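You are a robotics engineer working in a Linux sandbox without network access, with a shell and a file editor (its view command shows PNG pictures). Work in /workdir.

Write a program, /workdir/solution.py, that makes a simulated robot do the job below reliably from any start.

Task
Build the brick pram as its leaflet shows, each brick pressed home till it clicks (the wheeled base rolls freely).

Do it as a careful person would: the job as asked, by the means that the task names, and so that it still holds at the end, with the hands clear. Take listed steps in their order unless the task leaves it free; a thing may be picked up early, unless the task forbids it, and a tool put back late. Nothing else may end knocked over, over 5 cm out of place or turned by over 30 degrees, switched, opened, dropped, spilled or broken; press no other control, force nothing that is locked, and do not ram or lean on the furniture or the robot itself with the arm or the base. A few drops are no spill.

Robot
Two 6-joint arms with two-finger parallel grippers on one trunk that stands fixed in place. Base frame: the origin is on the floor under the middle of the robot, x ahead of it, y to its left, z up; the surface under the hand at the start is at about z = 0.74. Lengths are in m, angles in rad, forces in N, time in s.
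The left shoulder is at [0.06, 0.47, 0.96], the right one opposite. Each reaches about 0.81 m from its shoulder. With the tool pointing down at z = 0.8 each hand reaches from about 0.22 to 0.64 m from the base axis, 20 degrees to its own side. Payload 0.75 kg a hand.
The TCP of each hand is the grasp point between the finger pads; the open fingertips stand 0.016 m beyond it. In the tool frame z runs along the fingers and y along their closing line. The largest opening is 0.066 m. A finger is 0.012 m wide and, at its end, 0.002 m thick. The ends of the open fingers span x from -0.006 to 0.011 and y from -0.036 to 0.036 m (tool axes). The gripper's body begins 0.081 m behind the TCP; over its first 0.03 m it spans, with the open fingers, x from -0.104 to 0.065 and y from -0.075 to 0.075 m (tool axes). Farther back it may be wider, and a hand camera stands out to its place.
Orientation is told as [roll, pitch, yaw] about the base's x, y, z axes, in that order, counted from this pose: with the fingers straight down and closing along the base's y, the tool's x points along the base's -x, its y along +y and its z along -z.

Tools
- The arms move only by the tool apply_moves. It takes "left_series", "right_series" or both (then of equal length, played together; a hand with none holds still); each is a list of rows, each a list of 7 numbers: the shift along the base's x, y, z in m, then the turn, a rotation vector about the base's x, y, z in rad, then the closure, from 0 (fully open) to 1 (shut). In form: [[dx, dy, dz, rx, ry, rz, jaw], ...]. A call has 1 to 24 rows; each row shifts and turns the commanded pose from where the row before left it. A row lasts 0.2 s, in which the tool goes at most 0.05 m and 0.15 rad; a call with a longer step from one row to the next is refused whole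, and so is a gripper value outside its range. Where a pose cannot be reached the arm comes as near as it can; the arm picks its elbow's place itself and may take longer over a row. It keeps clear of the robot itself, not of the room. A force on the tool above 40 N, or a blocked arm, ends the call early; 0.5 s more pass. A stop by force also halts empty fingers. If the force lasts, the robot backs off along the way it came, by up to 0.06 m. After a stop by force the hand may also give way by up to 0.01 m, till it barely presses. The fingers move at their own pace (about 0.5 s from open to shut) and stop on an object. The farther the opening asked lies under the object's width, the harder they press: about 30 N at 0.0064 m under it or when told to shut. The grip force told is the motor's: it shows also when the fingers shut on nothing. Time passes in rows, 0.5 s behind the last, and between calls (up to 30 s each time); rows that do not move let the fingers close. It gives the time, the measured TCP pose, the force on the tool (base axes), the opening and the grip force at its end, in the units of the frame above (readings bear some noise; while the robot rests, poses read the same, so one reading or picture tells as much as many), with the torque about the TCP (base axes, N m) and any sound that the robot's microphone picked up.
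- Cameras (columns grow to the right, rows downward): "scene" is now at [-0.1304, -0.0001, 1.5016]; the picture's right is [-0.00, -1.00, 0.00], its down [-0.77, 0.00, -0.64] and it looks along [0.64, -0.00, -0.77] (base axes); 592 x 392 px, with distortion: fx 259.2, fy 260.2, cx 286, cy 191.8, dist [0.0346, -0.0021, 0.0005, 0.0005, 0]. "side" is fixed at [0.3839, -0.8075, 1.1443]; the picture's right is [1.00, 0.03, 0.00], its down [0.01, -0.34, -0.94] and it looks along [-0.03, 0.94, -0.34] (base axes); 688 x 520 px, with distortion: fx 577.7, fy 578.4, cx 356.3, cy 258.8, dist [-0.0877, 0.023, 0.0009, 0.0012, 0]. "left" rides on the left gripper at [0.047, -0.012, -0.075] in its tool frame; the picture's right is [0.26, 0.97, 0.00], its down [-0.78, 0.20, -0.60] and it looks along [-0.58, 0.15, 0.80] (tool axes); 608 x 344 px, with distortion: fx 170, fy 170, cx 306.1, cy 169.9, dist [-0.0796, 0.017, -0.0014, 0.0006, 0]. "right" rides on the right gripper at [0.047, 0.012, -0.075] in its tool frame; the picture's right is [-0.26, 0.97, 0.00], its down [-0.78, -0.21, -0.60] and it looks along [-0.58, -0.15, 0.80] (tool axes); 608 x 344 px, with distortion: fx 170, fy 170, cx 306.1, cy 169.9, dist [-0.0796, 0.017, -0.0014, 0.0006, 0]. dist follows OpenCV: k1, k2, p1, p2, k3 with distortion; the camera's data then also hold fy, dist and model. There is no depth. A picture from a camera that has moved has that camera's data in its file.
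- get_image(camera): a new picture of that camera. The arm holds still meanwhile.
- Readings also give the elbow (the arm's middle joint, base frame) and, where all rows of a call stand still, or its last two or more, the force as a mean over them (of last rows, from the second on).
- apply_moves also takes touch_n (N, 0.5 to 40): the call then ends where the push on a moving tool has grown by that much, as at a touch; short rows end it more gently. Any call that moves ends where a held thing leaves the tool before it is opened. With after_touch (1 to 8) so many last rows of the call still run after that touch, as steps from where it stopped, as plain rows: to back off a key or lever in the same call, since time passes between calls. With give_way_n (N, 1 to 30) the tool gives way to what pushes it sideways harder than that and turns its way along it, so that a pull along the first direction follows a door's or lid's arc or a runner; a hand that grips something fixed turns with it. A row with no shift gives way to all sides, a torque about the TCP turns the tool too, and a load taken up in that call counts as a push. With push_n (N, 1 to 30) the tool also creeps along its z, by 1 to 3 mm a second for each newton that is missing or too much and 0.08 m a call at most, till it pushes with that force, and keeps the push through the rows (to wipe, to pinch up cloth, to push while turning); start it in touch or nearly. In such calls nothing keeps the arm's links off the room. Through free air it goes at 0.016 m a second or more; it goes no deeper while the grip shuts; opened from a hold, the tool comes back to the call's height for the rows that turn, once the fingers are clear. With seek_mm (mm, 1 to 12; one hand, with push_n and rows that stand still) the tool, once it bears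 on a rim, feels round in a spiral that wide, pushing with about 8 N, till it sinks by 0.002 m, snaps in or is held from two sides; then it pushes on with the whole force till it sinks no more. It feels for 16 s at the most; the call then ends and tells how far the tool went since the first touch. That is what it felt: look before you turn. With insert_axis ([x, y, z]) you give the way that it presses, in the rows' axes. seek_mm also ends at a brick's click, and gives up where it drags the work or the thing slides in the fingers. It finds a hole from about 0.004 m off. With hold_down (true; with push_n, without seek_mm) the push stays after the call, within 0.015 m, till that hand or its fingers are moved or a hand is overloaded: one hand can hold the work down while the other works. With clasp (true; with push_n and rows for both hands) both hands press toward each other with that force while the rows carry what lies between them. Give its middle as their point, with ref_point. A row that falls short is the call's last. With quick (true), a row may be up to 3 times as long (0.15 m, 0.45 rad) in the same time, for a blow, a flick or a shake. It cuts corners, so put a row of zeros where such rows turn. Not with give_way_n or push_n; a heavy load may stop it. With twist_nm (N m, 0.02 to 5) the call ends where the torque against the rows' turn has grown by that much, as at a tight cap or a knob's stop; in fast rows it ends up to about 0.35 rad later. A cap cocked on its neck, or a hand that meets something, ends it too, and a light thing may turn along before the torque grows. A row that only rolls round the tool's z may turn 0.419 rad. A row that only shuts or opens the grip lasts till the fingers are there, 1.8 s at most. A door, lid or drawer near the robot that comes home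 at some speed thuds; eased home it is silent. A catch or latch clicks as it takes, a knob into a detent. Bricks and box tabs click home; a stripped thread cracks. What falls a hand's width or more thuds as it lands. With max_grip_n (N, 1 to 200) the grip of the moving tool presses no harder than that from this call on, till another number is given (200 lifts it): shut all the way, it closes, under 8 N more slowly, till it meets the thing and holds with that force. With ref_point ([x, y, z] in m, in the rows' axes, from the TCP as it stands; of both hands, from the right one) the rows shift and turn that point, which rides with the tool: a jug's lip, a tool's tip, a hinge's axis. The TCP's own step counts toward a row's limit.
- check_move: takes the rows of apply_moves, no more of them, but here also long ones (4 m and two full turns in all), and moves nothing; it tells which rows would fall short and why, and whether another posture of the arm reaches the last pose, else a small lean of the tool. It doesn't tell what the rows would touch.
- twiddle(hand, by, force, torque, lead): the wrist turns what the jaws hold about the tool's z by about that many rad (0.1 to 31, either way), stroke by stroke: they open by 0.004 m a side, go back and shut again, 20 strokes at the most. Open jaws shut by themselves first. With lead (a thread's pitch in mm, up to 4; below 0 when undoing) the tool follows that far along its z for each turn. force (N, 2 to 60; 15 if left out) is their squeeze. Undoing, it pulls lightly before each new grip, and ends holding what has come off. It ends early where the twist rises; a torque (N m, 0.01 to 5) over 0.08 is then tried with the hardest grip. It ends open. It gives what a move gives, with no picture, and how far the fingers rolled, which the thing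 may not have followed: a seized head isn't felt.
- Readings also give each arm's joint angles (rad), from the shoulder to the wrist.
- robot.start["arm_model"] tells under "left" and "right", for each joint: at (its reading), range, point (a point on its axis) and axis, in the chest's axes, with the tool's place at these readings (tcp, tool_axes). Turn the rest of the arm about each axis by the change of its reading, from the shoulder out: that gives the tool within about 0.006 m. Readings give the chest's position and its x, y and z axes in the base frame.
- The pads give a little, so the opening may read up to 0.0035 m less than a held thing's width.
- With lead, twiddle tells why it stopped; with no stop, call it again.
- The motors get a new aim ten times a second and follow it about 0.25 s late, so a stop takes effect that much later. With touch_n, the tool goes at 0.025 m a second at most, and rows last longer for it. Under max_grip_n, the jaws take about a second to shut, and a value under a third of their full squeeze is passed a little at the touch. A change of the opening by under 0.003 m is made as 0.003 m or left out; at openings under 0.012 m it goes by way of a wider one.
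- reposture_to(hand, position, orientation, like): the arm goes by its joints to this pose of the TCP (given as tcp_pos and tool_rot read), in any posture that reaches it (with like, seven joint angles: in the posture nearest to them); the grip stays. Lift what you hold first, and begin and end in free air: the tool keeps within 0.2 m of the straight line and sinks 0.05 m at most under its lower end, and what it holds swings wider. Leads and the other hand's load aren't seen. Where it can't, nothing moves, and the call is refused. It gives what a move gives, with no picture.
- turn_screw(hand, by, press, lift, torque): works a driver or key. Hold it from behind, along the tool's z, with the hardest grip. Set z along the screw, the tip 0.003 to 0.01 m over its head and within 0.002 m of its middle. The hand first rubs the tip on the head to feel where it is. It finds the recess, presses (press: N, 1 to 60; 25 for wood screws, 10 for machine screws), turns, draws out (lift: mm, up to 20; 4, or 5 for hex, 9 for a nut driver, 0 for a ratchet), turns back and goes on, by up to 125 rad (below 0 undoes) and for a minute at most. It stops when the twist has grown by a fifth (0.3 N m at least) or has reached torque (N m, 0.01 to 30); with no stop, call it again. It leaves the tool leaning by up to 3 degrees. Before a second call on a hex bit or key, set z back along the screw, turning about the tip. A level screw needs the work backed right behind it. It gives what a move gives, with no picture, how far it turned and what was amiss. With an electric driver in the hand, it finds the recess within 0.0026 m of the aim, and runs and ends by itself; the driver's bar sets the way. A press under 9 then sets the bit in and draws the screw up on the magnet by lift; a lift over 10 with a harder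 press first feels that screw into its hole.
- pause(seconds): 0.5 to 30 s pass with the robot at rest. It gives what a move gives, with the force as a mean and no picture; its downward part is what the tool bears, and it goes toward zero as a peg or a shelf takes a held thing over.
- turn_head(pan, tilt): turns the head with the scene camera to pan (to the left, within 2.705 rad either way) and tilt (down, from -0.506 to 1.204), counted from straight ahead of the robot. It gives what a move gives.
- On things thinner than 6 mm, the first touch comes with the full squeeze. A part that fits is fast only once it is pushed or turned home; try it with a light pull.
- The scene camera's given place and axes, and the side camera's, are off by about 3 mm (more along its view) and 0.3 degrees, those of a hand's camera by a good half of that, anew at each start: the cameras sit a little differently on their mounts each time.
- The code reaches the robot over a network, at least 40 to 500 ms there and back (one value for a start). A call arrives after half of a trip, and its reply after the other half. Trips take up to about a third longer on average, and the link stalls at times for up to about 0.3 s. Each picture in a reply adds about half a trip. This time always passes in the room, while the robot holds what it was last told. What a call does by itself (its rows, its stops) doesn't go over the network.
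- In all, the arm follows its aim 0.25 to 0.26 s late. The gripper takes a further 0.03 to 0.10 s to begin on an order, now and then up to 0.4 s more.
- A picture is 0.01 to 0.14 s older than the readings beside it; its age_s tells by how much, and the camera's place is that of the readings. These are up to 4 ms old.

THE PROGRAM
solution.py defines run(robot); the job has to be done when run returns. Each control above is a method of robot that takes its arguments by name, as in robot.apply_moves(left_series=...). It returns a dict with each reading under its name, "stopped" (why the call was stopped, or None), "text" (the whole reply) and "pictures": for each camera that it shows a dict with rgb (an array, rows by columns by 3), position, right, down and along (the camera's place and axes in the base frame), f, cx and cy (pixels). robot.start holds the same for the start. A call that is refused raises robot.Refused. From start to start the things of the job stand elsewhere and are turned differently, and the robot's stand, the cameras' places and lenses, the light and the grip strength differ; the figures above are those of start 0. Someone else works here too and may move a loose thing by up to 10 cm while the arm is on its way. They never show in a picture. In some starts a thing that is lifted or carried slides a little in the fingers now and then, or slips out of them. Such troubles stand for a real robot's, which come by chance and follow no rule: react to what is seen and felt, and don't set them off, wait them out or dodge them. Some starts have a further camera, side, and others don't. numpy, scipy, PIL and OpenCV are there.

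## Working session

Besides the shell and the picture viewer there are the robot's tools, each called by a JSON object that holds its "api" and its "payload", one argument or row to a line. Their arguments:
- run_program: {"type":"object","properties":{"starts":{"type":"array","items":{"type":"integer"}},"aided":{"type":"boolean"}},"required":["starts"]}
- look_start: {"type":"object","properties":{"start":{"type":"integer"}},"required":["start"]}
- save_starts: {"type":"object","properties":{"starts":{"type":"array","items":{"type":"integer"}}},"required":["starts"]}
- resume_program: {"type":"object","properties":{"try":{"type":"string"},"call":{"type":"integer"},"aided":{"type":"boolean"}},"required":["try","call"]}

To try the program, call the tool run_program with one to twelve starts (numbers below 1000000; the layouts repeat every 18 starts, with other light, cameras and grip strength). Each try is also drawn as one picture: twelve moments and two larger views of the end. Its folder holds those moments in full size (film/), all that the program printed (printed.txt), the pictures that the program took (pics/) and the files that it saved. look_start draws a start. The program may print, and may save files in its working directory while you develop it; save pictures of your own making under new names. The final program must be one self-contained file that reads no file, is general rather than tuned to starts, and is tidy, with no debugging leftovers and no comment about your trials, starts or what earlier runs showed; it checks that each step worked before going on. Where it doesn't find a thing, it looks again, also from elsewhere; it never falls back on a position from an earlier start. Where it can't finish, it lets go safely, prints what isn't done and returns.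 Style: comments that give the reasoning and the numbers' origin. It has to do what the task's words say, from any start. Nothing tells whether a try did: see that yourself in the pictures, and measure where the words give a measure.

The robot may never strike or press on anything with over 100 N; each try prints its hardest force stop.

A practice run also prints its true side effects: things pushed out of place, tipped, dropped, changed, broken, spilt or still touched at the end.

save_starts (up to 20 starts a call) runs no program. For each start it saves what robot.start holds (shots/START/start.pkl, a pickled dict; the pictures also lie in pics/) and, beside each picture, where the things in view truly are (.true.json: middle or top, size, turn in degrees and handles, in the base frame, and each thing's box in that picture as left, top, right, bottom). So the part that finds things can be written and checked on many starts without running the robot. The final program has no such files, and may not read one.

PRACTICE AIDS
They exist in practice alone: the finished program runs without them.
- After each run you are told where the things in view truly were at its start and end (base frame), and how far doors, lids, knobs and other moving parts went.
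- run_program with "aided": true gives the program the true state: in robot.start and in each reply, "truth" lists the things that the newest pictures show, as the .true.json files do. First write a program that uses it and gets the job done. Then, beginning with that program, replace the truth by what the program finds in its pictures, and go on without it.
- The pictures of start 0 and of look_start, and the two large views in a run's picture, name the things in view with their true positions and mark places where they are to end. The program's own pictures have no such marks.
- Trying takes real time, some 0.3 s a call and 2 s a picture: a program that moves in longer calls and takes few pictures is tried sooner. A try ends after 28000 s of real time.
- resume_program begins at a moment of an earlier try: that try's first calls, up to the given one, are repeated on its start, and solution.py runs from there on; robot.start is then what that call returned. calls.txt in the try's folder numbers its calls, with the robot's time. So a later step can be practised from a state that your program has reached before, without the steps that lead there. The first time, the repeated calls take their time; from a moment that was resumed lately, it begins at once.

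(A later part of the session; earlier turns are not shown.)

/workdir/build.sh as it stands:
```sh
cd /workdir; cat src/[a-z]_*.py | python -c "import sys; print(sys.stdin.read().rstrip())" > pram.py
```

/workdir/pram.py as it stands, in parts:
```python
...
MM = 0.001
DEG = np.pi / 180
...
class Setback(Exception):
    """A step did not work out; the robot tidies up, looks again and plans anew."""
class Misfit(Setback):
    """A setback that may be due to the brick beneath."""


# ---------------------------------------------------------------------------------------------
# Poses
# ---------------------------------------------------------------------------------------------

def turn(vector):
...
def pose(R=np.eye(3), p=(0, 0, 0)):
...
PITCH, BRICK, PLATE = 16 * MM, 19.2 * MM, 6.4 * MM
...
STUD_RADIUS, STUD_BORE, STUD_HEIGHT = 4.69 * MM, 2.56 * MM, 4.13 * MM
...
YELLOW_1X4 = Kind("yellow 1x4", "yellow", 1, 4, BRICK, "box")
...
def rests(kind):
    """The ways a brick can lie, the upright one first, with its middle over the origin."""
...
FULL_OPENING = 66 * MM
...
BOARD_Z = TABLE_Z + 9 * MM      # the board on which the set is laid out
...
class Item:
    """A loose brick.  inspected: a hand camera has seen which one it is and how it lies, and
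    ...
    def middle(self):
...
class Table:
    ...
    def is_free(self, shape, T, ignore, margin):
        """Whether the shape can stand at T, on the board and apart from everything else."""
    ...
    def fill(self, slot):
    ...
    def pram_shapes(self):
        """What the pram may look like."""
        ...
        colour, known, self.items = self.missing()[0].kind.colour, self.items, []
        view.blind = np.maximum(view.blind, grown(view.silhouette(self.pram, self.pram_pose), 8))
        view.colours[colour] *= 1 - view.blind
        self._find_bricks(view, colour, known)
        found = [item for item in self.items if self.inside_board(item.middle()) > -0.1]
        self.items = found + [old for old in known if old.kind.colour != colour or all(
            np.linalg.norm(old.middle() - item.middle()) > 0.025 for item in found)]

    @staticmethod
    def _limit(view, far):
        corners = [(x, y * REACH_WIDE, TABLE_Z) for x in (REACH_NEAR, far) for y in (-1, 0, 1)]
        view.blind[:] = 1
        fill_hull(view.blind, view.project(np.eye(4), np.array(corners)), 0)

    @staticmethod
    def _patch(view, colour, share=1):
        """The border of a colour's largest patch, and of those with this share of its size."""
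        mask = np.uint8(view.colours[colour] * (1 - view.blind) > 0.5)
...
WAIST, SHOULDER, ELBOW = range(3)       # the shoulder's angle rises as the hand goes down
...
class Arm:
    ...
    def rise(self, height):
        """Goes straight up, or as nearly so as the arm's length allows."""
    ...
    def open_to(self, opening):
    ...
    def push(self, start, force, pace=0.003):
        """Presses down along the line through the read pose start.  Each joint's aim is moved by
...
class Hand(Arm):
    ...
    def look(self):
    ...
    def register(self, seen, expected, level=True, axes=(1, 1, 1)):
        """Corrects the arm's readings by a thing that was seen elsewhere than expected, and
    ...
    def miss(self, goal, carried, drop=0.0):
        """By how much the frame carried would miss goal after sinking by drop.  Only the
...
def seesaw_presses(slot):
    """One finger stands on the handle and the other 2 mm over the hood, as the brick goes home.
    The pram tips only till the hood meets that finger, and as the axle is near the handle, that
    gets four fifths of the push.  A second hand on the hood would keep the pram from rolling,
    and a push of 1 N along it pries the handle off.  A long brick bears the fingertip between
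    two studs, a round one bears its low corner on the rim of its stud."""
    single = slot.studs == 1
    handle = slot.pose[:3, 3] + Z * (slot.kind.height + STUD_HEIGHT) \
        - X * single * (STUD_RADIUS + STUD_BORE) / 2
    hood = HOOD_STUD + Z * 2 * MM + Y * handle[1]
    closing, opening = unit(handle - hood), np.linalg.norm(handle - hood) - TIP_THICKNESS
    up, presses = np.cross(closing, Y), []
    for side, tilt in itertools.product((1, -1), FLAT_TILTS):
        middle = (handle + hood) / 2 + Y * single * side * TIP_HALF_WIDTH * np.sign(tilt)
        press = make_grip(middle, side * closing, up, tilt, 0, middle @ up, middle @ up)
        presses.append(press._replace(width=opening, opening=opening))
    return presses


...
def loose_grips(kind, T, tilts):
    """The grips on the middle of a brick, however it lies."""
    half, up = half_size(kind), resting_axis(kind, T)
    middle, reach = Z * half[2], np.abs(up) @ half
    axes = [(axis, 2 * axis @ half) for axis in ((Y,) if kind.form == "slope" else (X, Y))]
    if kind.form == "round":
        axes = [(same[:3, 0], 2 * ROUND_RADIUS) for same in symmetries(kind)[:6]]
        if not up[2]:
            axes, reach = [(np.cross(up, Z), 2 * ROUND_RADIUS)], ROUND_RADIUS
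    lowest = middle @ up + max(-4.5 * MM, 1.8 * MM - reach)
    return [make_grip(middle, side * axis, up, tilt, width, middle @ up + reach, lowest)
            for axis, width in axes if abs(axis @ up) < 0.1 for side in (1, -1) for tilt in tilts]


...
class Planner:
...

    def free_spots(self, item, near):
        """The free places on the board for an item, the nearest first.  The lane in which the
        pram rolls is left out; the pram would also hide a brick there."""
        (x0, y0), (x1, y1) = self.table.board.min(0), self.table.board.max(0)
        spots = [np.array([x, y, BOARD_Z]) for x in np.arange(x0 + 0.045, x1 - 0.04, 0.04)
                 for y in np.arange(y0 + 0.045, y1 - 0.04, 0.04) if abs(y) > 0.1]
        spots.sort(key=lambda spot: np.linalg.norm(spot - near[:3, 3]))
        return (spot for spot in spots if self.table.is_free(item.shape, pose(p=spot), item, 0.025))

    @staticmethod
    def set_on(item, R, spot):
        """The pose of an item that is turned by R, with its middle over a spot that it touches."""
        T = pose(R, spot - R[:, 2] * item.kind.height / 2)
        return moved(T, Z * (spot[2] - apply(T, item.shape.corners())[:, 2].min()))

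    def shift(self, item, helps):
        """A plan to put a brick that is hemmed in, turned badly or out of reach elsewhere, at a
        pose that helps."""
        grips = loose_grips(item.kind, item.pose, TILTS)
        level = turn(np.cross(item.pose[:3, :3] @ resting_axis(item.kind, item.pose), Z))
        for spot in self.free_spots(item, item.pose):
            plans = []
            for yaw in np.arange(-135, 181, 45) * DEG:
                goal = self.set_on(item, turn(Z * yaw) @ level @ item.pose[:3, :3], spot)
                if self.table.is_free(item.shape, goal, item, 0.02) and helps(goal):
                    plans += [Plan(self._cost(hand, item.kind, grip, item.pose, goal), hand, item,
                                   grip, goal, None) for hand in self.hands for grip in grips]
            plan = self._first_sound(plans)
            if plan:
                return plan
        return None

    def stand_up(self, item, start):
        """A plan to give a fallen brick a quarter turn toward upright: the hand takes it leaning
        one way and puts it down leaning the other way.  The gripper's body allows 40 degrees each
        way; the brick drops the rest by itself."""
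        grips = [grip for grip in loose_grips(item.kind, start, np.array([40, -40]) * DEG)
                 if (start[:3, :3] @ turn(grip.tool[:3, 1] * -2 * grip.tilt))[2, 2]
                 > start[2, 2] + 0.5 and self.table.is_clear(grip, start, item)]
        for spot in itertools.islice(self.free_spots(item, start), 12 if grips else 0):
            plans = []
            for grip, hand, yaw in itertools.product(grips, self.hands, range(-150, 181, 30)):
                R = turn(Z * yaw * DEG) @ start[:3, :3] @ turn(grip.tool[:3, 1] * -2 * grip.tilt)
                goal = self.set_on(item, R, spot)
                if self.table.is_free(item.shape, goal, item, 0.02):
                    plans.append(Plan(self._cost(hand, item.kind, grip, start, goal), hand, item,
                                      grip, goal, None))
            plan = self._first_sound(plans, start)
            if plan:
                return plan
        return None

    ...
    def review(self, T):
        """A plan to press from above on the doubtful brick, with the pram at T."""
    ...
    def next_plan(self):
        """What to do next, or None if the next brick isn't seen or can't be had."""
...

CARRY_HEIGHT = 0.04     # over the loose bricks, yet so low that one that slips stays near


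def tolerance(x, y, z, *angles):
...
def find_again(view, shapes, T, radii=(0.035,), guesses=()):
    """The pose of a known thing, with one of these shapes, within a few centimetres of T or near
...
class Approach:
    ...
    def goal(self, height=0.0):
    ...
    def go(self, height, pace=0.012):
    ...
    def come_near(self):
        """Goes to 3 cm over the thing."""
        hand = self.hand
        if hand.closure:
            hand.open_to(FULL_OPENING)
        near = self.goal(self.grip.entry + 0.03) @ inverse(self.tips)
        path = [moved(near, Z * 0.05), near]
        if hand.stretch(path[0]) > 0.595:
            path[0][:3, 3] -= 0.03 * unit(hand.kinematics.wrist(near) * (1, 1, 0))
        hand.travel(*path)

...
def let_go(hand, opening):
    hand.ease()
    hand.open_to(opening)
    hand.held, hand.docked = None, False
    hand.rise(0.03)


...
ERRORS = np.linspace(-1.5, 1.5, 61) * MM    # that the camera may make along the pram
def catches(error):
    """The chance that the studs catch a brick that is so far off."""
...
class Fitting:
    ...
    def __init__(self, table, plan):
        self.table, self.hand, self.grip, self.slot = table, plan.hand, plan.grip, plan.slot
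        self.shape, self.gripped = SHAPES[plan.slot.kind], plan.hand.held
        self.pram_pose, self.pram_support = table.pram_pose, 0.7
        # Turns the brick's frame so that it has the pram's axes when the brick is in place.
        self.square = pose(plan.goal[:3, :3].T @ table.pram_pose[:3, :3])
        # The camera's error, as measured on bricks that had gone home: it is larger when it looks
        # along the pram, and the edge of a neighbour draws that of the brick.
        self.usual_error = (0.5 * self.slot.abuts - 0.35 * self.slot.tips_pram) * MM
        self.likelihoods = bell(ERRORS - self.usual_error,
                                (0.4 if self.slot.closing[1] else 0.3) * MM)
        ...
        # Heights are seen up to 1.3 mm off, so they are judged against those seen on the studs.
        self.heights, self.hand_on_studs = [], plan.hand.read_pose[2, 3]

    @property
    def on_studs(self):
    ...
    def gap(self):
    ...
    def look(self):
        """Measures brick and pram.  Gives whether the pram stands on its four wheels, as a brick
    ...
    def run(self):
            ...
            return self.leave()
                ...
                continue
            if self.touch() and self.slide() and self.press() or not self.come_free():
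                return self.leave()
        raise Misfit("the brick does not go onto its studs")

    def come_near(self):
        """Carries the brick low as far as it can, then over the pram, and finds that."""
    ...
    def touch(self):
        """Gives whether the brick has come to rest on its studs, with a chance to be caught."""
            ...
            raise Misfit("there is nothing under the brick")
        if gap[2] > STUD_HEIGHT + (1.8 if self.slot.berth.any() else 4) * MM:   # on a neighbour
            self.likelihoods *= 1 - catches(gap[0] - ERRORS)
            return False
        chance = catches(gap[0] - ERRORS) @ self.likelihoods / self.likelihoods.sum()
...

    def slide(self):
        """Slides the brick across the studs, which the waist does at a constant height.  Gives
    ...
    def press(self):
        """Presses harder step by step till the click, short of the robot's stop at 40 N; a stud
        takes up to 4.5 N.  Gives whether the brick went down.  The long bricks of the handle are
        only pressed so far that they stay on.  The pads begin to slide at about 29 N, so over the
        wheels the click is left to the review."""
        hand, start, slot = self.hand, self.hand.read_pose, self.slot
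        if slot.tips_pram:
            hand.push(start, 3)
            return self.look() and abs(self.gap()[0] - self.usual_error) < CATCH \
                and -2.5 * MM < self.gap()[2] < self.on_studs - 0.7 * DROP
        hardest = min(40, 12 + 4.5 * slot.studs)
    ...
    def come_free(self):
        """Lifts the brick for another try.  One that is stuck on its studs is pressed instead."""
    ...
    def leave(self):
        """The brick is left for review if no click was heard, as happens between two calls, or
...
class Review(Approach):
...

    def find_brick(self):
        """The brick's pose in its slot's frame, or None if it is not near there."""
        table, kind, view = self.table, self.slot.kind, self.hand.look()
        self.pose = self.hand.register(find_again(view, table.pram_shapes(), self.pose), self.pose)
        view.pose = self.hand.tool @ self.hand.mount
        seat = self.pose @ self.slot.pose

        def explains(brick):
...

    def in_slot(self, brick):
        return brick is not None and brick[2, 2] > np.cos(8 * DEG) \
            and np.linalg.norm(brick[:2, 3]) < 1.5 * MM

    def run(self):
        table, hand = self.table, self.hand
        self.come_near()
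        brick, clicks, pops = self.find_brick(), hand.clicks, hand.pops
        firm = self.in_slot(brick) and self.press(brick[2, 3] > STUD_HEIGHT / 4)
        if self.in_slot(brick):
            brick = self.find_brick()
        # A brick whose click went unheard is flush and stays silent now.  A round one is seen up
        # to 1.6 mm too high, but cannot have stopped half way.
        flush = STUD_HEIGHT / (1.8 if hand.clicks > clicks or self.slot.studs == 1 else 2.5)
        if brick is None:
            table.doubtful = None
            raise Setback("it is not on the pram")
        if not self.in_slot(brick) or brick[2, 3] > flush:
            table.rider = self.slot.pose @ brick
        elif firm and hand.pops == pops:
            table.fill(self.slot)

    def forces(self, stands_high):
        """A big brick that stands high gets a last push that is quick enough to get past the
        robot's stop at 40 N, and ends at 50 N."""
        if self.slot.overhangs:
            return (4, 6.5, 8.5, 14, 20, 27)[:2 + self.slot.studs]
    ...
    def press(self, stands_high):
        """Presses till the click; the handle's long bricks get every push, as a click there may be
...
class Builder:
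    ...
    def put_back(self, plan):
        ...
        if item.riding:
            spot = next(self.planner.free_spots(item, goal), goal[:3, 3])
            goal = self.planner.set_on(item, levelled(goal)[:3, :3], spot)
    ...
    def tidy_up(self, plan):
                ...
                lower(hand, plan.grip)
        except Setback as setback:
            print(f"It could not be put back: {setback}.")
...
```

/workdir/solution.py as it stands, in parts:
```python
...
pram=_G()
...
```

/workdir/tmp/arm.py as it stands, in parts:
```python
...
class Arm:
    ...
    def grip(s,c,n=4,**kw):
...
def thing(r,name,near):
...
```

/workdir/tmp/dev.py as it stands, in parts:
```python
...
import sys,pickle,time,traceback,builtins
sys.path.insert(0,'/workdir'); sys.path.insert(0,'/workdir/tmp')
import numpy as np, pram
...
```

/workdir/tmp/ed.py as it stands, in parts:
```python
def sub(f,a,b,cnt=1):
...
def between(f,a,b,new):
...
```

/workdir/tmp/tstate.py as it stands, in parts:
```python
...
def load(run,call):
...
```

```bash
cd /workdir; cat tmp/ed.py; cat > tmp/e15.py <<'E'
import sys; sys.path.insert(0,'/workdir/tmp')
from ed import *
sub('g','''    and a push of 1 N along it pries the handle off.  A long brick bears the fingertip between
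    two studs, a round one bears its low corner on the rim of its stud."""
    single = slot.studs == 1
    handle = slot.pose[:3, 3] + Z * (slot.kind.height + STUD_HEIGHT) \\
        - X * single * (STUD_RADIUS + STUD_BORE) / 2
''','''    and a push of 1 N along it pries the handle off.  A round brick bears the fingertip's low
    corner on the rim of its stud.  A long one bears the fingertip on two studs, 1.5 mm toward the
    hood: while the pram is tipped, a push on its middle would lever it over backward."""
    single = slot.studs == 1
    handle = slot.pose[:3, 3] + Z * (slot.kind.height + STUD_HEIGHT) \\
        - X * ((STUD_RADIUS + STUD_BORE) / 2 if single else 1.5 * MM)
''')
sub('g','''    axes = [(axis, 2 * axis @ half) for axis in ((Y,) if kind.form == "slope" else (X, Y))]
''','''    axes = [(axis, axis @ (2 * half + Z * STUD_HEIGHT))
            for axis in ((Y,) if kind.form == "slope" else (X, Y, Z))]
''')
between('g','    def free_spots(','    @staticmethod\n    def set_on','''    def free_spots(self, item, near):
        """The free places on the board for an item, the handiest first: those toward the point
        near, and 0.33 m from a shoulder, where the hand can lean every way.  The lane in which
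        the pram rolls is left out; the pram would also hide a brick there."""
        def awkwardness(spot):
            reach = min(np.linalg.norm((spot - hand.kinematics.points[SHOULDER])[:2])
                        for hand in self.hands)
            return abs(reach - 0.33) + 0.3 * np.linalg.norm(spot - near)

        (x0, y0), (x1, y1) = self.table.board.min(0), self.table.board.max(0)
        spots = [np.array([x, y, BOARD_Z]) for x in np.arange(x0 + 0.045, x1 - 0.04, 0.04)
                 for y in np.arange(y0 + 0.045, y1 - 0.04, 0.04) if abs(y) > 0.1]
        return (spot for spot in sorted(spots, key=awkwardness)
                if self.table.is_free(item.shape, pose(p=spot), item, 0.025))

''')
sub('g','self.free_spots(item, item.pose):','self.free_spots(item, item.middle()):')
sub('g','self.free_spots(item, start), 12','self.free_spots(item, start[:3, 3]), 12')
sub('i','spot = next(self.planner.free_spots(item, goal), goal[:3, 3])','spot = next(self.planner.free_spots(item, hand.kinematics.points[SHOULDER]),\n                        goal[:3, 3])')
# Fitting
sub('h','''        self.heights, self.hand_on_studs = [], plan.hand.read_pose[2, 3]
''','''        self.heights, self.hand_on_studs = [], plan.hand.read_pose[2, 3]
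        self.perches = 0        # how often the brick has come to rest too high
''')
sub('h','''            if self.touch() and self.slide() and self.press() or not self.come_free():
                return self.leave()
''','''            if self.touch() and self.slide() and self.press() or not self.come_free():
                return self.leave()
            if self.perches > 2:
                break
''')
sub('h','''        if gap[2] > STUD_HEIGHT + (1.8 if self.slot.berth.any() else 4) * MM:   # on a neighbour
            self.likelihoods *= 1 - catches(gap[0] - ERRORS)
''','''        if gap[2] > STUD_HEIGHT + (1.8 if self.slot.berth.any() else 2.4) * MM:
            self.perches += 1   # on a neighbour, or on a brick that is not home
            self.likelihoods *= 1 - catches(gap[0] - ERRORS)
''')
sub('h','''        takes up to 4.5 N.  Gives whether the brick went down.  The long bricks of the handle are
        only pressed so far that they stay on.  The pads begin to slide at about 29 N, so over the
        wheels the click is left to the review."""
        hand, start, slot = self.hand, self.hand.read_pose, self.slot
        if slot.tips_pram:
            hand.push(start, 3)
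''','''        takes up to 4.5 N.  Gives whether the brick went down.  The long bricks of the handle are
        only pressed so far that they stay on, which the flat plate does by itself.  The pads
        begin to slide at about 29 N, so over the wheels the click is left to the review, too."""
        hand, start, slot = self.hand, self.hand.read_pose, self.slot
        if slot.tips_pram:
            if slot.kind.height == BRICK:
                hand.push(start, 3)
''')
# Review
sub('h','''    def find_brick(self):
        """The brick's pose in its slot's frame, or None if it is not near there."""
        table, kind, view = self.table, self.slot.kind, self.hand.look()
        self.pose = self.hand.register(find_again(view, table.pram_shapes(), self.pose), self.pose)
        view.pose = self.hand.tool @ self.hand.mount
        seat = self.pose @ self.slot.pose
''','''    def view_pram(self):
        """A picture from right over the pram; from farther aside a finger would hide the brick."""
        hand = self.hand
        for last in (False, True):
            view = hand.look()
            seen = find_again(view, self.table.pram_shapes(), self.pose)
            self.pose = hand.register(seen, self.pose)
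            view.pose = hand.tool @ hand.mount
            if last or np.linalg.norm(hand.miss(self.goal(), self.tips)[0][:2]) < 5 * MM:
                return view
            self.go(NEAR)

    def find_brick(self):
        """The brick's pose in its slot's frame, or None if it is not near there."""
        table, kind, view = self.table, self.slot.kind, self.view_pram()
        seat = self.pose @ self.slot.pose
''')
between('h','    def in_slot(self, brick):','    def forces(self','''    def in_slot(self, brick):
        """The handle leans as a whole, and a push sets it straight."""
        return brick is not None and brick[2, 2] > np.cos(8 * DEG) \\
            and np.linalg.norm(brick[:2, 3]) < (2.2 if self.slot.tips_pram else 1.5) * MM

    def run(self):
        table, hand = self.table, self.hand
        self.come_near()
        before = brick = self.find_brick()
        clicks, pops, firm = hand.clicks, hand.pops, False
        if self.in_slot(before):
            firm = self.press(before[2, 3] > STUD_HEIGHT / 4)
            brick = self.find_brick()
        # A brick whose click went unheard was flush before and stays silent now.  A round one is
        # seen up to 1.6 mm too high, but cannot have stopped half way.
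        clicked = hand.clicks > clicks
        flush = STUD_HEIGHT / (1.8 if clicked or self.slot.studs == 1 else 2.5)
        if brick is None:
            table.doubtful = None
            raise Setback("it is not on the pram")
        if not self.in_slot(brick) or brick[2, 3] > flush:
            table.rider = self.slot.pose @ brick
        elif firm and hand.pops == pops and (clicked or before[2, 3] < flush):
            table.fill(self.slot)

''')
sub('h','''CARRY_HEIGHT = 0.04     # over the loose bricks, yet so low that one that slips stays near
''','''CARRY_HEIGHT = 0.04     # over the loose bricks, yet so low that one that slips stays near
NEAR = 0.03             # fingertips this high over a thing are safe from the readings' errors
''')
sub('h','''        """Goes to 3 cm over the thing."""
''','')
sub('h','self.goal(self.grip.entry + 0.03)','self.goal(self.grip.entry + NEAR)')
sub('h','''        hand.rise(0.03)
        hand.open_to(FULL_OPENING)''','''        hand.rise(NEAR)
        hand.open_to(FULL_OPENING)''')
E
python3 tmp/e15.py && sh build.sh && awk 'length>100' pram.py; cat tmp/dev.py | grep -n "find_brick\|def " | head -50; timeout 550 python3 tmp/tplan.py 7 9 11 2 2>&1 | tail
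```

```text
def sub(f,a,b,cnt=1):
    f=f if '/' in f else [x for x in __import__('glob').glob('/workdir/src/%s_*'%f)][0]
    s=open(f).read(); assert a in s,(f,a[:60]); open(f,'w').write(s.replace(a,b,cnt))
def between(f,a,b,new):
    f=f if '/' in f else [x for x in __import__('glob').glob('/workdir/src/%s_*'%f)][0]
    s=open(f).read(); i=s.index(a); j=s.index(b,i+1) if b else len(s); open(f,'w').write(s[:i]+new+s[j:])
8:def tr(*a): builtins.print(*a,file=TR,flush=True)
9:def f6(d): return ' '.join('%6.2f'%x for x in np.r_[d[:3]*1e3,d[3:]/DEG])
11:    def __init__(s,r): s.r=r; s.start=r.start; s.Refused=r.Refused
12:    def __getattr__(s,n):
14:        def g(**k):
26:def wrap(cls,name,pre=None,post=None):
28:    def g(*a,**k):
34:def keyof(shape):
39:def locate(view,shape,guess,sigma,*a,**k):
45:def prelook(h): STATE['w']=h.width; STATE['tool']=h.tool
46:def postlook(v,h): LOG.append(('look',dict(call=CNT['calls'],side=h.side,angles=h.angles,aim=h.aim,read=h.read_pose,lean=h.lean,bias=h.bias,mount=h.mount,width=h.width,truth=STATE['truth'])))
50:def ptrim(h,miss,resp,tol): STATE['q']=h.angles
52:def step(h,c):
58:def psight(r,p,height,again=True):
62:def truthline():
65:def plook(r,f,*a,**k): LOG.append(('gap',dict(call=CNT['calls'],slot=(f.slot.kind.name,f.slot.pose),square=f.square,gap=f.gap(),clicks=f.hand.clicks,load=f.hand.effort,side=f.hand.side))); tr('    %d gap '%CNT['calls'],f6(f.gap()),'load %4.1f'%f.hand.effort,' held',f6(offset(inverse(f.grip.tool),f.hand.held)),' tip %.1f %.1f'%tuple(rotvec(f.pram_pose[:3,:3])[:2]/DEG),truthline(),'sup %.2f %.2f'%(STATE['sup_brick'],STATE['sup_pram']))
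69:wrap(Review,'find_brick',post=lambda r,f:tr('   %d find_brick'%CNT['calls'],None if r is None else f6(offset(np.eye(4),r))))
71:def pplan(B,plan):
75:def psurvey(r,B):
82:def run(robot,stop_after=99,max_setbacks=None,resume=None,tilts=None,doubt=None):
86:    def pr(*a):
93:        def retilt(p):
113:    def chk(b):
122:def hover(robot):
  File "/workdir/tmp/tplan.py", line 30, in <module>
    elif p.slot: out.append(d(p,p.item.pose) if p.slot.step in (2,6) and p.slot.closing[0] or p.slot.kind==PINK_PLATE else '.'); t.doubtful=p.slot; rv=P.review(p.slot); out.append(d(rv,t.pram_pose) if rv and p.slot.kind==BLACK_PLATE else '' if rv else 'NOREVIEW'); t.fill(p.slot); t.items.remove(p.item)
                                                                                                                                                       ~~~~~~~~^^^^^^^^
  File "/workdir/pram.py", line 1565, in review
    plans = [Plan(self._cost(hand, BASE, grip, T, T), hand, pram, grip, T, slot)
                  ~~~~~~~~~~^^^^^^^^^^^^^^^^^^^^^^^^
  File "/workdir/pram.py", line 1420, in _cost
    stretches = [hand.stretch(moved(T @ grip.tool, Z * 0.015)) for T in (start, goal)]
                                    ~~^~~~~~~~~~~
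ValueError: matmul: Input operand 0 does not have enough dimensions (has 0, gufunc core with signature (n?,k),(k,m?)->(n?,m?) requires 1)
```

```bash
cd /workdir; sed -i 's/rv=P.review(p.slot)/rv=P.review(t.pram_pose)/' tmp/tplan.py; timeout 280 python3 tmp/tplan.py 7 9 11 2 2>&1 | tail -5; cat > tmp/tly.py <<'E'
import sys,time; sys.path.insert(0,'/workdir/tmp')
from tstate import *
import pram; pram.print=lambda *a:None; from builtins import print
np.set_printoptions(precision=2,suppress=True)
t,H,P=load('runs/045_start76',1235)
t.doubtful=None
for x,y,yaw in ((0.526,-0.12,35),(0.526,-0.12,125),(0.5,0.1,0),(0.46,0.0,90),(0.33,-0.12,10),(0.55,-0.3,60),(0.31,0.36,150)):
    it=Item(YELLOW_1X4,pose(turn(Z*(yaw-90)*DEG),(x,y,BOARD_Z))@rests(YELLOW_1X4)[1],True); t.items=[it]+[i for i in t.items if i.kind!=YELLOW_1X4]; o=[]; t0=time.time()
    for k in range(4):
        p=P.next_plan()
        if not p: o.append('STUCK'); break
        if p.item is t.pram: o.append('pram'); t.pram_pose=p.goal; continue
        if p.slot: o.append('fit'); break
        o.append('%s %s w%d ->%s up%.1f'%(p.hand.side[0],round(p.grip.tilt/DEG),p.grip.width*1e3,p.goal[:2,3],p.goal[2,2])); it.pose=p.goal if p.goal[2,2]<0.9 else pose(turn(Z*np.arctan2(p.goal[1,1],p.goal[0,1])-Z*np.pi/2),(*p.goal[:2,3],BOARD_Z))
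    print(x,y,yaw,o,'%.0fs'%(time.time()-t0),flush=True)
E
timeout 280 python3 tmp/tly.py
```

```text
7 1s pram->0.38,-0.00 R+20X(477,527) L+20y(432,526)  .  .  L+20y(396,526)  .  .  .  .  R+20Y(367,490)  .  .  MOVE yellow roundR+20Y(226,309) up 0.00 MOVE yellow roundR+40y(408,306) up 0.98 .  .  . L+12y(534,534)
9 0s pram->0.46,-0.00 L+42X(575,534) L+35y(494,550)  .  .  L+35y(498,549)  .  .  .  .  L+20y(422,540)  .  . NOREVIEW . NOREVIEW .  . L-26Y(552,552)
11 2s pram->0.46,-0.00 R+42X(567,535) L+35y(510,552)  .  .  L+35y(506,551)  .  .  pram->0.46,-0.02 R+30X(552,539) .  .  L+28y(425,533)  .  . NOREVIEW . NOREVIEW .  . R-26y(544,544)
2 0s pram->0.40,-0.00 L+36X(554,518) L+28y(453,526)  .  .  L+28y(449,526)  .  .  .  .  L+20y(372,508)  .  .  .  .  . R+12Y(552,552)
0.526 -0.12 35 ['r 3 w63 ->[ 0.33 -0.29] up0.0', 'r -40 w63 ->[ 0.33 -0.28] up1.0', 'fit'] 1s
0.526 -0.12 125 ['r 3 w23 ->[ 0.34 -0.28] up0.0', 'r -40 w63 ->[ 0.33 -0.28] up1.0', 'fit'] 2s
0.5 0.1 0 ['l 40 w63 ->[0.41 0.28] up1.0', 'fit'] 0s
0.46 0.0 90 ['STUCK'] 72s
0.33 -0.12 10 ['r 20 w63 ->[ 0.34 -0.28] up0.0', 'r -40 w63 ->[ 0.33 -0.28] up1.0', 'fit'] 2s
0.55 -0.3 60 ['r 40 w63 ->[ 0.37 -0.36] up1.0', 'fit'] 0s
0.31 0.36 150 ['l -40 w63 ->[0.41 0.28] up1.0', 'fit'] 0s
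```

```bash
cd /workdir; sed -n 141,290p src/b_shapes.py; cat src/c_vision.py
```

```text
    def corners(self):
        return np.vstack([corners for _, corners in self.patches])

    def distance(self, points):
        """How far each point is outside the shape at least; below 0 inside."""
        gaps = [(points @ planes[:, :3].T + planes[:, 3]).max(1) for planes in self.prisms]
        if self.cylinders:
            foot, axis, radius, length = self._cylinder_arrays()
            arm = points[:, None] - foot
            along = (arm * axis).sum(2)
            across = np.sqrt(np.maximum((arm * arm).sum(2) - along ** 2, 0))
            gaps.append(np.maximum(across - radius, np.maximum(-along, along - length)).min(1))
        return np.min(gaps, axis=0)

    def hides(self, eye, points, margin=0.0):
        """Which points the shape covers, grown by margin.  It counts as a hair smaller, to spare
        its own edges."""
        hair, start = 0.05 * MM - margin, 0.3 * MM
        ray = eye - points
        ray /= np.linalg.norm(ray, axis=1)[:, None]
        hidden = np.zeros(len(points), bool)
        for planes in self.prisms:
            slope = ray @ planes[:, :3].T + 1e-9
            t = -(points @ planes[:, :3].T + planes[:, 3] + hair) / slope
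            enter = np.maximum(np.where(slope < 0, t, -1).max(1), start)
            hidden |= np.where(slope > 0, t, 1).min(1) > enter
        if self.cylinders:
            foot, axis, radius, length = self._cylinder_arrays()
            arm = points[:, None] - foot
            along, slope = (arm * axis).sum(2), ray @ axis.T + 1e-9
            a = 1 - slope ** 2 + 1e-8
            b = np.einsum("nkj,nj->nk", arm, ray) - along * slope
            c = (arm * arm).sum(2) - along ** 2 - (radius - hair - 0.05 * MM) ** 2
            root = np.sqrt(np.maximum(b * b - a * c, 0))
            ends = np.sort([(hair - along) / slope, (length - hair - along) / slope], axis=0)
            enter = np.maximum(np.maximum((-b - root) / a, ends[0]), start)
            hidden |= (np.minimum((-b + root) / a, ends[1]) > enter).any(1)
        return hidden

    def edges(self, eye, spacing):
        """Points on the edges seen from eye: place, tangent, number of their stretch, sort."""
        pieces = []

        def add(points, tangents, sort, per_stretch):
            n = len(points)
            first = pieces[-1][2][-1] + 1 if pieces else 0
            stretch = first + np.arange(n) * max(1, round(n / per_stretch)) // n
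            pieces.append((points, np.broadcast_to(tangents, (n, 3)), stretch, np.full(n, sort)))

        def add_line(a, b, sort):
            n = max(1, int(np.linalg.norm(b - a) / spacing) - 1)
            add(a + (b - a) * np.arange(1, n + 1)[:, None] / (n + 1), unit(b - a), sort, 6)

        def add_ring(middle, u, v, radius, sort, per_stretch):
            n = max(10, int(2 * np.pi * radius / spacing))
            angles = (np.arange(n)[:, None] + 0.5) * 2 * np.pi / n
            cos, sin = np.cos(angles), np.sin(angles)
            add(middle + radius * (cos * u + sin * v), cos * v - sin * u, sort, per_stretch)

        for a, b in self.lines:
            add_line(a, b, LINE)
        for foot, axis, radius, length, is_stud in self.cylinders:
            sideways = eye - foot - axis * (axis @ (eye - foot))
            u, ratio = unit(sideways), radius / np.linalg.norm(sideways)
            v, top = np.cross(axis, u), foot + axis * length
            if is_stud:
                add_ring(top, u, v, radius, STUD_RIM, 99)
                add_ring(top, u, v, STUD_BORE, STUD_HOLE, 99)
                continue
            add_ring(foot, u, v, radius, CURVE, 4)
            add_ring(top, u, v, radius, CURVE, 4)
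            for side in (-1, 1) if ratio < 1 else ():
                flank = radius * (u * ratio + side * v * np.sqrt(1 - ratio ** 2))
                add_line(foot + flank, top + flank, CURVE)
        points, tangents, stretches, sorts = map(np.concatenate, zip(*pieces))
        seen = ~self.hides(eye, points)
        return points[seen], tangents[seen], stretches[seen], sorts[seen]


SHAPES = {slot.kind: Shape([(slot.kind, np.eye(4))]) for line in LEAFLET for slot in line}


def pram_shape(slots, *others):
    return Shape([(BASE, np.eye(4)), *((slot.kind, slot.pose) for slot in slots), *others])


def symmetries(kind):
    """The turns about its z after which a brick looks the same (a round one: some of them)."""
    count = {"slope": 1, "round": 12}.get(kind.form, 4 if kind.across == kind.along else 2)
    return [pose(turn(Z * 2 * np.pi * i / count)) for i in range(count)]


def rests(kind):
    """The ways a brick can lie, the upright one first, with its middle over the origin."""
    turns = [0 * X, -90 * Y, 180 * X]
    if kind.along > kind.across:
        turns += [90 * X, -90 * X] if kind.form == "slope" else [90 * X]
    poses = []
    for vector in turns:
        R = turn(vector * DEG)
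        on_studs = STUD_HEIGHT if R[2, 2] < -0.5 else 0
        height = np.abs(R[2]) @ half_size(kind) + on_studs
        poses.append(pose(R, Z * height - R[:, 2] * kind.height / 2))
    return poses


# ---------------------------------------------------------------------------------------------
# The gripper, in the tool's frame.  The task gives the body's size; the fingers were measured
# in the hand cameras' pictures at several openings.
# ---------------------------------------------------------------------------------------------

FULL_OPENING = 66 * MM
TIP = np.array([3.5, 0, 15.7]) * MM     # midway between the fingertips
TIP_HALF_WIDTH, TIP_THICKNESS = 4.8 * MM, 2.2 * MM
TOOL_DOWN = np.diag([-1.0, 1.0, -1.0])  # the tool's axes at roll = pitch = yaw = 0


def finger_section(opening, side, height):
    """The corners of a finger, which is a wedge, at a height over its tip: the camera's side
    inside and outside, then the far side inside and outside."""
    inner, outer = opening / 2 + 0.1 * height, opening / 2 + TIP_THICKNESS + 0.42 * height
    near, far = TIP[0] + TIP_HALF_WIDTH + 0.2 * height, TIP[0] - TIP_HALF_WIDTH - 0.36 * height
    return np.array([(x, side * y, TIP[2] - height) for x in (near, far) for y in (inner, outer)])


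def finger_knuckle(opening, side):
    """The corners of the bulge at the finger's root, next to the camera."""
    return np.array([(x * MM, side * (opening / 2 + y * MM), z * MM) for y in (3.5, 27)
                     for x, z in ((19, -40), (28, -44), (33, -52), (33, -64), (-28, -58))])


def finger_outline(opening):
    """The three edges of each fingertip that stand out against the table."""
    shape = Shape()
    for side in (-1, 1):
        tip, up = finger_section(opening, side, 0), finger_section(opening, side, 27 * MM)
        shape.lines += [(tip[0], tip[2]), (tip[1], up[1]), (tip[2], up[2])]
    return shape


def gripper_points(opening):
    points = []
    for side, height in itertools.product((-1, 1), (0, 3, 6, 10, 15, 21, 28, 36, 46, 58, 72)):
        corners = finger_section(opening, side, height * MM)
        points += [corners[:2] + t * (corners[2:] - corners[:2]) for t in (0, 0.25, 0.5, 0.75, 1)]
    for xs, z in (((-45, -20, 0, 20, 45, 65), -81), ((-104, -85, -65), -109)):
        points.append(np.array([(x, y, z) for x in xs for y in range(-75, 76, 25)]) * MM)
    return np.vstack(points)


# ---------------------------------------------------------------------------------------------
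# Pictures: colours give a thing's place to some millimetres, edges to a tenth of one.
# ---------------------------------------------------------------------------------------------

def sample(image, pixels):
    flat = pixels.reshape(-1, pixels.shape[-2], 2).astype(np.float32)
    values = cv2.remap(image, flat[..., 0], flat[..., 1], cv2.INTER_LINEAR,
                       borderMode=cv2.BORDER_REPLICATE)
    return values.reshape(*pixels.shape[:-1], -1)


def fill_hull(canvas, pixels, value):
    hull = cv2.convexHull(np.rint(np.clip(pixels, -2000, 2000) * 16).astype(np.int32))
    cv2.fillConvexPoly(canvas, hull, value, shift=4)


def grown(mask, pixels):
    disc = cv2.getStructuringElement(cv2.MORPH_ELLIPSE, (2 * pixels + 1, 2 * pixels + 1))
    return cv2.dilate(mask, disc)


class View:
    """A picture with its camera.  blind is 1 on the pixels that are to be left out; screens are
    the things (shape, pose, margin) that may stand before what is looked for."""

    def __init__(self, picture):
        self.image = np.asarray(picture["rgb"], np.float32)
        self.size = np.array(self.image.shape[1::-1])
        u, _, v = np.linalg.svd(np.array([picture[k] for k in ("right", "down", "along")]).T)
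        self.pose = pose(u @ v, picture["position"])
        self.focal = np.array([picture["f"], picture.get("fy", picture["f"])])
        self.centre = np.array([picture["cx"], picture["cy"]])
        self.distortion = np.array(picture.get("dist", [0] * 5), float)
        self.blind = np.zeros(self.image.shape[:2], np.float32)
        self.smooth = cv2.GaussianBlur(self.image, (0, 0), 0.6)
        self.gradient = [cv2.Sobel(self.smooth, cv2.CV_32F, i, 1 - i) / 8 for i in (1, 0)]
        self.colours, self.screens = {}, []

    def project(self, T, points):
        """The pixels of points that are given in the frame T."""
        seen = apply(inverse(self.pose) @ T, points)
        x, y = np.moveaxis(seen[..., :2] / np.maximum(seen[..., 2:], MM), -1, 0)
        k1, k2, p1, p2, k3 = self.distortion
        r = np.minimum(x * x + y * y, 6.0)      # the lens model holds only inside the picture
        gain = 1 + r * (k1 + r * (k2 + r * k3))
        return np.stack([x * gain + 2 * p1 * x * y + p2 * (r + 2 * x * x),
                         y * gain + 2 * p2 * x * y + p1 * (r + 2 * y * y)], -1) \
            * self.focal + self.centre

    def on_level(self, pixel, z):
        """The point at the height z that a pixel shows."""
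        matrix = pose(np.diag([*self.focal, 1]))[:3, :3]
        matrix[:2, 2] = self.centre
        ray = cv2.undistortPoints(np.array([[pixel]], float), matrix, self.distortion)[0, 0]
        ray = self.pose[:3, :3] @ np.r_[ray, 1]
        return self.pose[:3, 3] + ray * (z - self.pose[2, 3]) / min(ray[2], -0.05)

    def silhouette(self, shape, T):
        mask = np.zeros_like(self.blind)
        for _, corners in shape.patches:
            fill_hull(mask, self.project(T, corners), 1)
        return mask

    def board_colour(self):
        """The colour of the birch board, or None if too little of it is in view."""
        red, green, blue = np.moveaxis(self.smooth + 1, 2, 0)
        birch = ((red > 1.06 * green) & (red < 1.42 * green) & (blue > 0.56 * green)
                 & (blue < 0.86 * green) & (green > 80) & (self.blind == 0))
        if birch.sum() < 1500:
            return None
        pixels = self.smooth[birch]
        unclipped = pixels[pixels[:, 0] <= max(245, np.percentile(pixels[:, 0], 10))]
        return np.median(unclipped / unclipped[:, 1:2], axis=0) * np.median(pixels[:, 1])

    def sort_colours(self, board):
        """Tells for each pixel, from 0 to 1, how much it is of each colour.  Ratios to the
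        board's colour cancel light and colour cast.  On that scale grey lies at red -0.16, blue
        0.27, and each limit lies where a blurred border is half brick and half board."""
        logs = np.log((self.smooth + 10) / (board + 10)).astype(np.float32)
        red, blue, light = logs[..., 0] - logs[..., 1], logs[..., 2] - logs[..., 1], logs.mean(2)
        from_grey, green = np.hypot(red + 0.16, blue - 0.27), -red - blue
        self.colours = {
            "blue": ramp(blue, 0.33, 0.5) * ramp(red, 0.05, -0.08),
            "red": ramp(red, 0.17, 0.43) * ramp(blue, 0.45, 0.35) * ramp(blue, -0.3, -0.15),
            "pink": ramp(red, 0.04, 0.14) * ramp(red, 0.6, 0.45) * ramp(blue, 0.16, 0.3)
            * ramp(light, -0.6, -0.35),
            "yellow": ramp(blue, -0.15, -0.35) * ramp(red, 0.5, 0.35),
            "white": ramp(from_grey, 0.19, 0.11) * ramp(green, 0, -0.06) * ramp(light, -0.5, -0.25),
            "dark": ramp(-light - from_grey, 0.1, 0.35) * ramp(from_grey, 0.55, 0.42)
            * ramp(green, 0.12, 0.06),
            "board": ramp(np.hypot(red, blue), 0.2, 0.14) * ramp(light, -0.6, -0.4),
            "table": ramp(green, 0.04, 0.08) * ramp(red, -0.12, -0.18) * ramp(light, -0.8, -0.6),
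        }


Sighting = namedtuple("Sighting", "pose score fill")


def spot(view, shape, T, yaws, radius):
    """Slides and turns the shape's coloured silhouette over the picture, up to radius from T
    and at T's height.  score: the pixels that fit less those that don't, and less the same colour
    all round it, so that a wide area of that colour scores 0; fill: the score per pixel."""
    middle = apply(T, shape.corners().mean(0))
    pixel = view.project(np.eye(4), middle)
    scale = view.focal[0] / np.linalg.norm(middle - view.pose[:3, 3])
    slide, margin = int(np.ceil(radius * scale)), int(np.ceil(4 * MM * scale))
    half = int(min(np.abs(view.project(T, shape.corners()) - pixel).max() * 1.4, 200)) + margin + 3
    size, corner = 2 * half + 1, np.rint(pixel).astype(int) - half
    window = np.float32([[1, 0, slide - corner[0]], [0, 1, slide - corner[1]]])
    names = list(dict.fromkeys(colour for colour, _ in shape.patches))
    *layers, seen = [cv2.warpAffine(layer * (1 - view.blind), window, (size + 2 * slide,) * 2)
                     for layer in [view.colours[name] for name in names] + [1]]
    best = None
    for yaw in yaws:
        turned = pose(p=middle) @ pose(turn(Z * yaw)) @ pose(p=-middle) @ T
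        eye = apply(inverse(turned), view.pose[:3, 3])
        canvas = np.zeros((3 * size, 3 * size), np.uint8)       # drawn finer, for soft borders
        for colour, corners in sorted(shape.patches,
                                      key=lambda patch: -np.linalg.norm(patch[1].mean(0) - eye)):
            fill_hull(canvas, 3 * (view.project(turned, corners) - corner) + 1,
                      1 + names.index(colour))
        masks = [cv2.resize(np.float32(canvas == 1 + i), (size, size),
                            interpolation=cv2.INTER_AREA) for i in range(len(names))]
        whole = sum(masks)
        ring = grown(whole, margin + 1) - grown(whole, 1)
        masks[0] = masks[0] - 0.5 * ring * masks[0].sum() / max(ring.sum(), 1)
        scores = sum(cv2.matchTemplate(layer, kernel, cv2.TM_CCORR) for layer, kernel
                     in zip(layers + [seen], [2 * mask for mask in masks] + [-whole]))
        _, score, _, (u, v) = cv2.minMaxLoc(scores)
        if best is None or score > best.score:
            area = max((seen[v:v + size, u:u + size] * whole).sum(), 0.2 * whole.sum(), 1)
            shift = view.on_level(pixel + (u - slide, v - slide), middle[2]) \
                - view.on_level(pixel, middle[2])
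            best = Sighting(moved(turned, shift), score, score / area)
    return best


class Outline:
    """The visible edges of a shape at the pose T, two pixels apart, and how they move with T."""

    def __init__(self, view, shape, T):
        eye = apply(inverse(T), view.pose[:3, 3])
        points, tangents, stretches, sorts = shape.edges(
            eye, 2 * np.linalg.norm(eye) / view.focal[0])
        pixels = view.project(T, points)
        free = ((pixels > 3) & (pixels < view.size - 4)).all(1) \
            & (sample(view.blind, pixels)[:, 0] < 0.1)
        for screen, at, margin in view.screens:
            free &= ~screen.hides(apply(inverse(at), view.pose[:3, 3]),
                                  apply(inverse(at) @ T, points), margin)
        along = view.project(T, points + 0.1 * MM * tangents) - pixels
        along /= np.linalg.norm(along, axis=1)[:, None] + 1e-12
        # The two edges of a face that is seen nearly edge-on would both cling to one step in the
        # picture and hold the pose there, so both are left out.
        lines = np.flatnonzero(sorts == LINE)
        i, j = lines[KDTree(pixels[lines]).query_pairs(2.8, output_type="ndarray")].T
        crowded = (np.abs((along[i] * along[j]).sum(1)) > 0.9) \
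            & (np.linalg.norm(np.cross(points[i] - points[j], tangents[i]), axis=1) > 2 * MM)
        free[i[crowded]] = free[j[crowded]] = False
        if free.sum() < 20:
            raise Setback("too little of it is in view")
        points, self.pixels, self.sorts = points[free], pixels[free], sorts[free]
        self.stretches = np.unique(stretches[free], return_inverse=True)[1]
        self.tangents = along[free]
        self.normals = self.tangents[:, ::-1] * (-1, 1)
        self.motion = np.stack([view.project(nudged(T, 1e-5 * change), points) - self.pixels
                                for change in np.eye(6)], 2) / 1e-5
        self.motion_across = np.einsum("ni,nik->nk", self.normals, self.motion)
        members = np.float32(self.stretches == np.arange(self.stretches.max() + 1)[:, None])
        self.counts = members.sum(1)
        self.mean = members / self.counts[:, None]      # averages over each stretch
        self.stretch_sorts = np.rint(self.mean @ self.sorts)

    def contrast(self, view, chosen, shifts):
        """The step in colour across the chosen stretches, at each of the shifts of their
        points.  The mean over a stretch keeps faint edges and loses the grain."""
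        points = chosen[self.stretches]
        at = self.pixels[points, None] + (shifts if shifts.ndim == 2 else shifts[points])
        steps = sum(sample(view.gradient[i], at) * self.normals[points, i, None, None]
                    for i in (0, 1))
        means = self.mean[chosen][:, points] @ steps.reshape(len(steps), -1)
        return np.linalg.norm(means.reshape(len(means), -1, 3), axis=2)


def search(view, shape, T, guess, sigma, reach=14):
    """The pose, up to reach pixels from T, at which the edges have most contrast.  Random poses
    are scored on tables of contrast that are blurred less and less, and the best are varied."""
    outline = Outline(view, shape, T)
    sides = np.isin(outline.stretch_sorts, (LINE, CURVE))
    holes = outline.stretch_sorts == STUD_HOLE
    if not sides.any():
        raise Setback("none of its sides is in view")
    steps = np.arange(-reach, reach + 0.1, 0.5)
    contrast = outline.contrast(view, sides, steps[:, None] * outline.normals[:, None])
    contrast = np.maximum(0, contrast - 0.8 * gaussian_filter1d(contrast, 4, mode="nearest"))
    side_table = contrast / (contrast + 2.5) * outline.counts[sides, None]
    side_motion = outline.mean[sides] @ outline.motion_across
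    if holes.any():
        grid = np.stack(np.meshgrid(steps[::2], steps[::2]), -1)
        contrast = outline.contrast(view, holes, grid.reshape(-1, 2))
        hole_table = (contrast / (contrast + 10) * outline.counts[holes, None]).reshape(
            -1, *grid.shape[:2])
        hole_motion = np.einsum("gn,nik->gik", outline.mean[holes], outline.motion)
    expected = offset(T, guess)
    stiffness = (side_motion.T * outline.counts[sides]) @ side_motion / outline.counts[sides].sum()
    random = np.random.default_rng(0)
    changes = expected + random.normal(size=(6000, 6)) * sigma
    for blur, keep in ((2, 150), (1.6, 100), (1.3, 60), (1, 40), (0.8, 20), (0.6, 10), (0.4, 3)):
        table = gaussian_filter1d(side_table, 2 * blur)
        i = np.clip(np.rint((changes @ side_motion.T + reach) * 2), 0, 4 * reach).astype(int)
        scores = table[np.arange(len(table)), i].sum(1)
        scores -= (((changes - expected) / sigma) ** 2).sum(1)
        if holes.any():
            table = gaussian_filter1d(gaussian_filter1d(hole_table, blur, 1), blur, 2)
            i = np.rint(np.einsum("dk,gik->dgi", changes, hole_motion) + reach)
            i = np.clip(i, 0, 2 * reach).astype(int)
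            scores += table[np.arange(len(table)), i[..., 1], i[..., 0]].sum(1)
        best = changes[np.argsort(-scores)[:keep]]
        scatter = np.linalg.cholesky(np.linalg.inv(stiffness / (0.45 * blur) ** 2
                                                   + np.diag(4 / sigma ** 2)))
        changes = np.vstack([best, best[random.integers(keep, size=2000)]
                             + random.normal(size=(2000, 6)) @ scatter.T])
    return nudged(T, best[0])


def refine(view, shape, T, guess, sigma):
    """Pulls the edges onto the nearest steps in colour, to a fraction of a pixel.  Bright areas
    spread a little into dark ones; that bleed is fitted too, or it would falsify the distance."""
    prior, bleed = np.diag(1 / np.r_[sigma, 1] ** 2), 0.0
    for reach in (2.5, 1.5, 1.5):
        outline = Outline(view, shape, T)
        steps = np.arange(-reach - 1.5, reach + 1.6, 0.5)
        across = outline.pixels[:, None] + steps[:, None] * outline.normals[:, None]
        profile = sum(sample(view.image, across + i * outline.tangents[:, None])
                      for i in (-1, 0, 1)) / 3
        rise = (profile[:, 3:] + profile[:, 2:-1] - profile[:, 1:-2] - profile[:, :-3]) / 2
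        slope, sign = np.linalg.norm(rise, axis=2), np.tanh(rise[:, 1:-1].sum(2) / 20)
        before, here, after = slope[:, :-2], slope[:, 1:-1], slope[:, 2:]
        peaks = (steps[1:-4] + steps[4:-1]) / 2 \
            + 0.25 * (before - after) / np.minimum(before - 2 * here + after, -1e-6)
        strength = ((here >= before) & (here > after)) * here ** 2 / (here ** 2 + 12 ** 2)
        trust = np.array([0.4, 1, 1, 0.3])[outline.sorts]
        change = np.zeros(6)
        for width in reach * np.array([0.6, 0.45, 0.33, 0.33]):
            miss = (peaks - bleed * sign - (outline.motion_across @ change)[:, None]) / width
            weights = strength * np.exp(-0.5 * np.minimum(miss ** 2, 50))
            total = weights.sum(1) + 1e-9
            motion = np.c_[outline.motion_across, (weights * sign).sum(1) / total]
            weighted = motion.T * np.minimum(total, 1) * trust / max(1, 2 * width) ** 2
            *change, bleed = np.linalg.solve(
                weighted @ motion + prior,
                weighted @ ((weights * peaks).sum(1) / total) + prior @ np.r_[offset(T, guess), 0])
        T = nudged(T, change)
    return T


def support(view, shape, T, sorts=(LINE, CURVE, STUD_HOLE)):
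    """For each point on these sorts of the shape's edges, from 0 to 1, whether the picture has
    an edge there.  On a true edge the contrast is about three times that beside it."""
    outline = Outline(view, shape, T)
    steps = np.arange(-3, 3.1, 0.5)
    contrast = outline.contrast(view, outline.counts > 0, steps[:, None] * outline.normals[:, None])
    on = contrast[:, np.abs(steps) < 0.6].max(1)
    beside = contrast[:, np.abs(steps) > 1.4].mean(1)
    clear = np.array([2.1, 2.1, 2.6, 1.7])[outline.stretch_sorts.astype(int)]
    found = ramp(on / (beside + 1) / clear, 0.55, 1)
    return found[outline.stretches[np.isin(outline.sorts, sorts)]]


def locate(view, shape, guess, sigma):
    T = search(view, shape, guess, guess, sigma)
    if sigma[0] > 2.5 * MM:     # after a long step the edges' motion has to be reckoned anew
        T = search(view, shape, T, guess, sigma)
    return refine(view, shape, T, guess, sigma)


def count_studs(view, shape, T):
    """Studs look alike, so a fit may be whole studs off.  Gives the pose, stud by stud from T,
    at which most edges are found."""
    def found(T):
        try:
            return (support(view, shape, T) - 0.5).sum()
        except Setback:
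            return -np.inf

    for _ in range(3):
        best = max((T @ pose(p=way * PITCH) for way in (X, -X, Y, -Y)), key=found)
        if found(best) <= max(found(T), 0):
            break
        T = locate(view, shape, best, spread(2 * MM, 2 * DEG))
    return T
```

```bash
cd /workdir; cat > tmp/e16.py <<'E'
import sys; sys.path.insert(0,'/workdir/tmp')
from ed import *
sub('a','''    """A setback that may be due to the brick beneath."""
''','''    """A setback that may be due to the brick beneath."""


# A picture that shows nothing of use may also end a fit with a numerical error.
SETBACKS = (Setback, ValueError, cv2.error)
''')
sub('i','except Setback as setback:','except SETBACKS as setback:',9)
E
python3 tmp/e16.py; sh build.sh; grep -n "SETBACKS" pram.py; awk 'length>100' pram.py; cp pram.py solution.py; python3 -c "import solution"; rm -rf src_046; cp -r src src_046; grep -n -i "trial\|start [0-9]\|earlier run\|debug\|TODO" solution.py
```

```text
35:SETBACKS = (Setback, ValueError, cv2.error)
2349:        except SETBACKS as setback:
2359:        except SETBACKS as setback:
2374:            except SETBACKS as setback:
2380:        except SETBACKS as setback:
```

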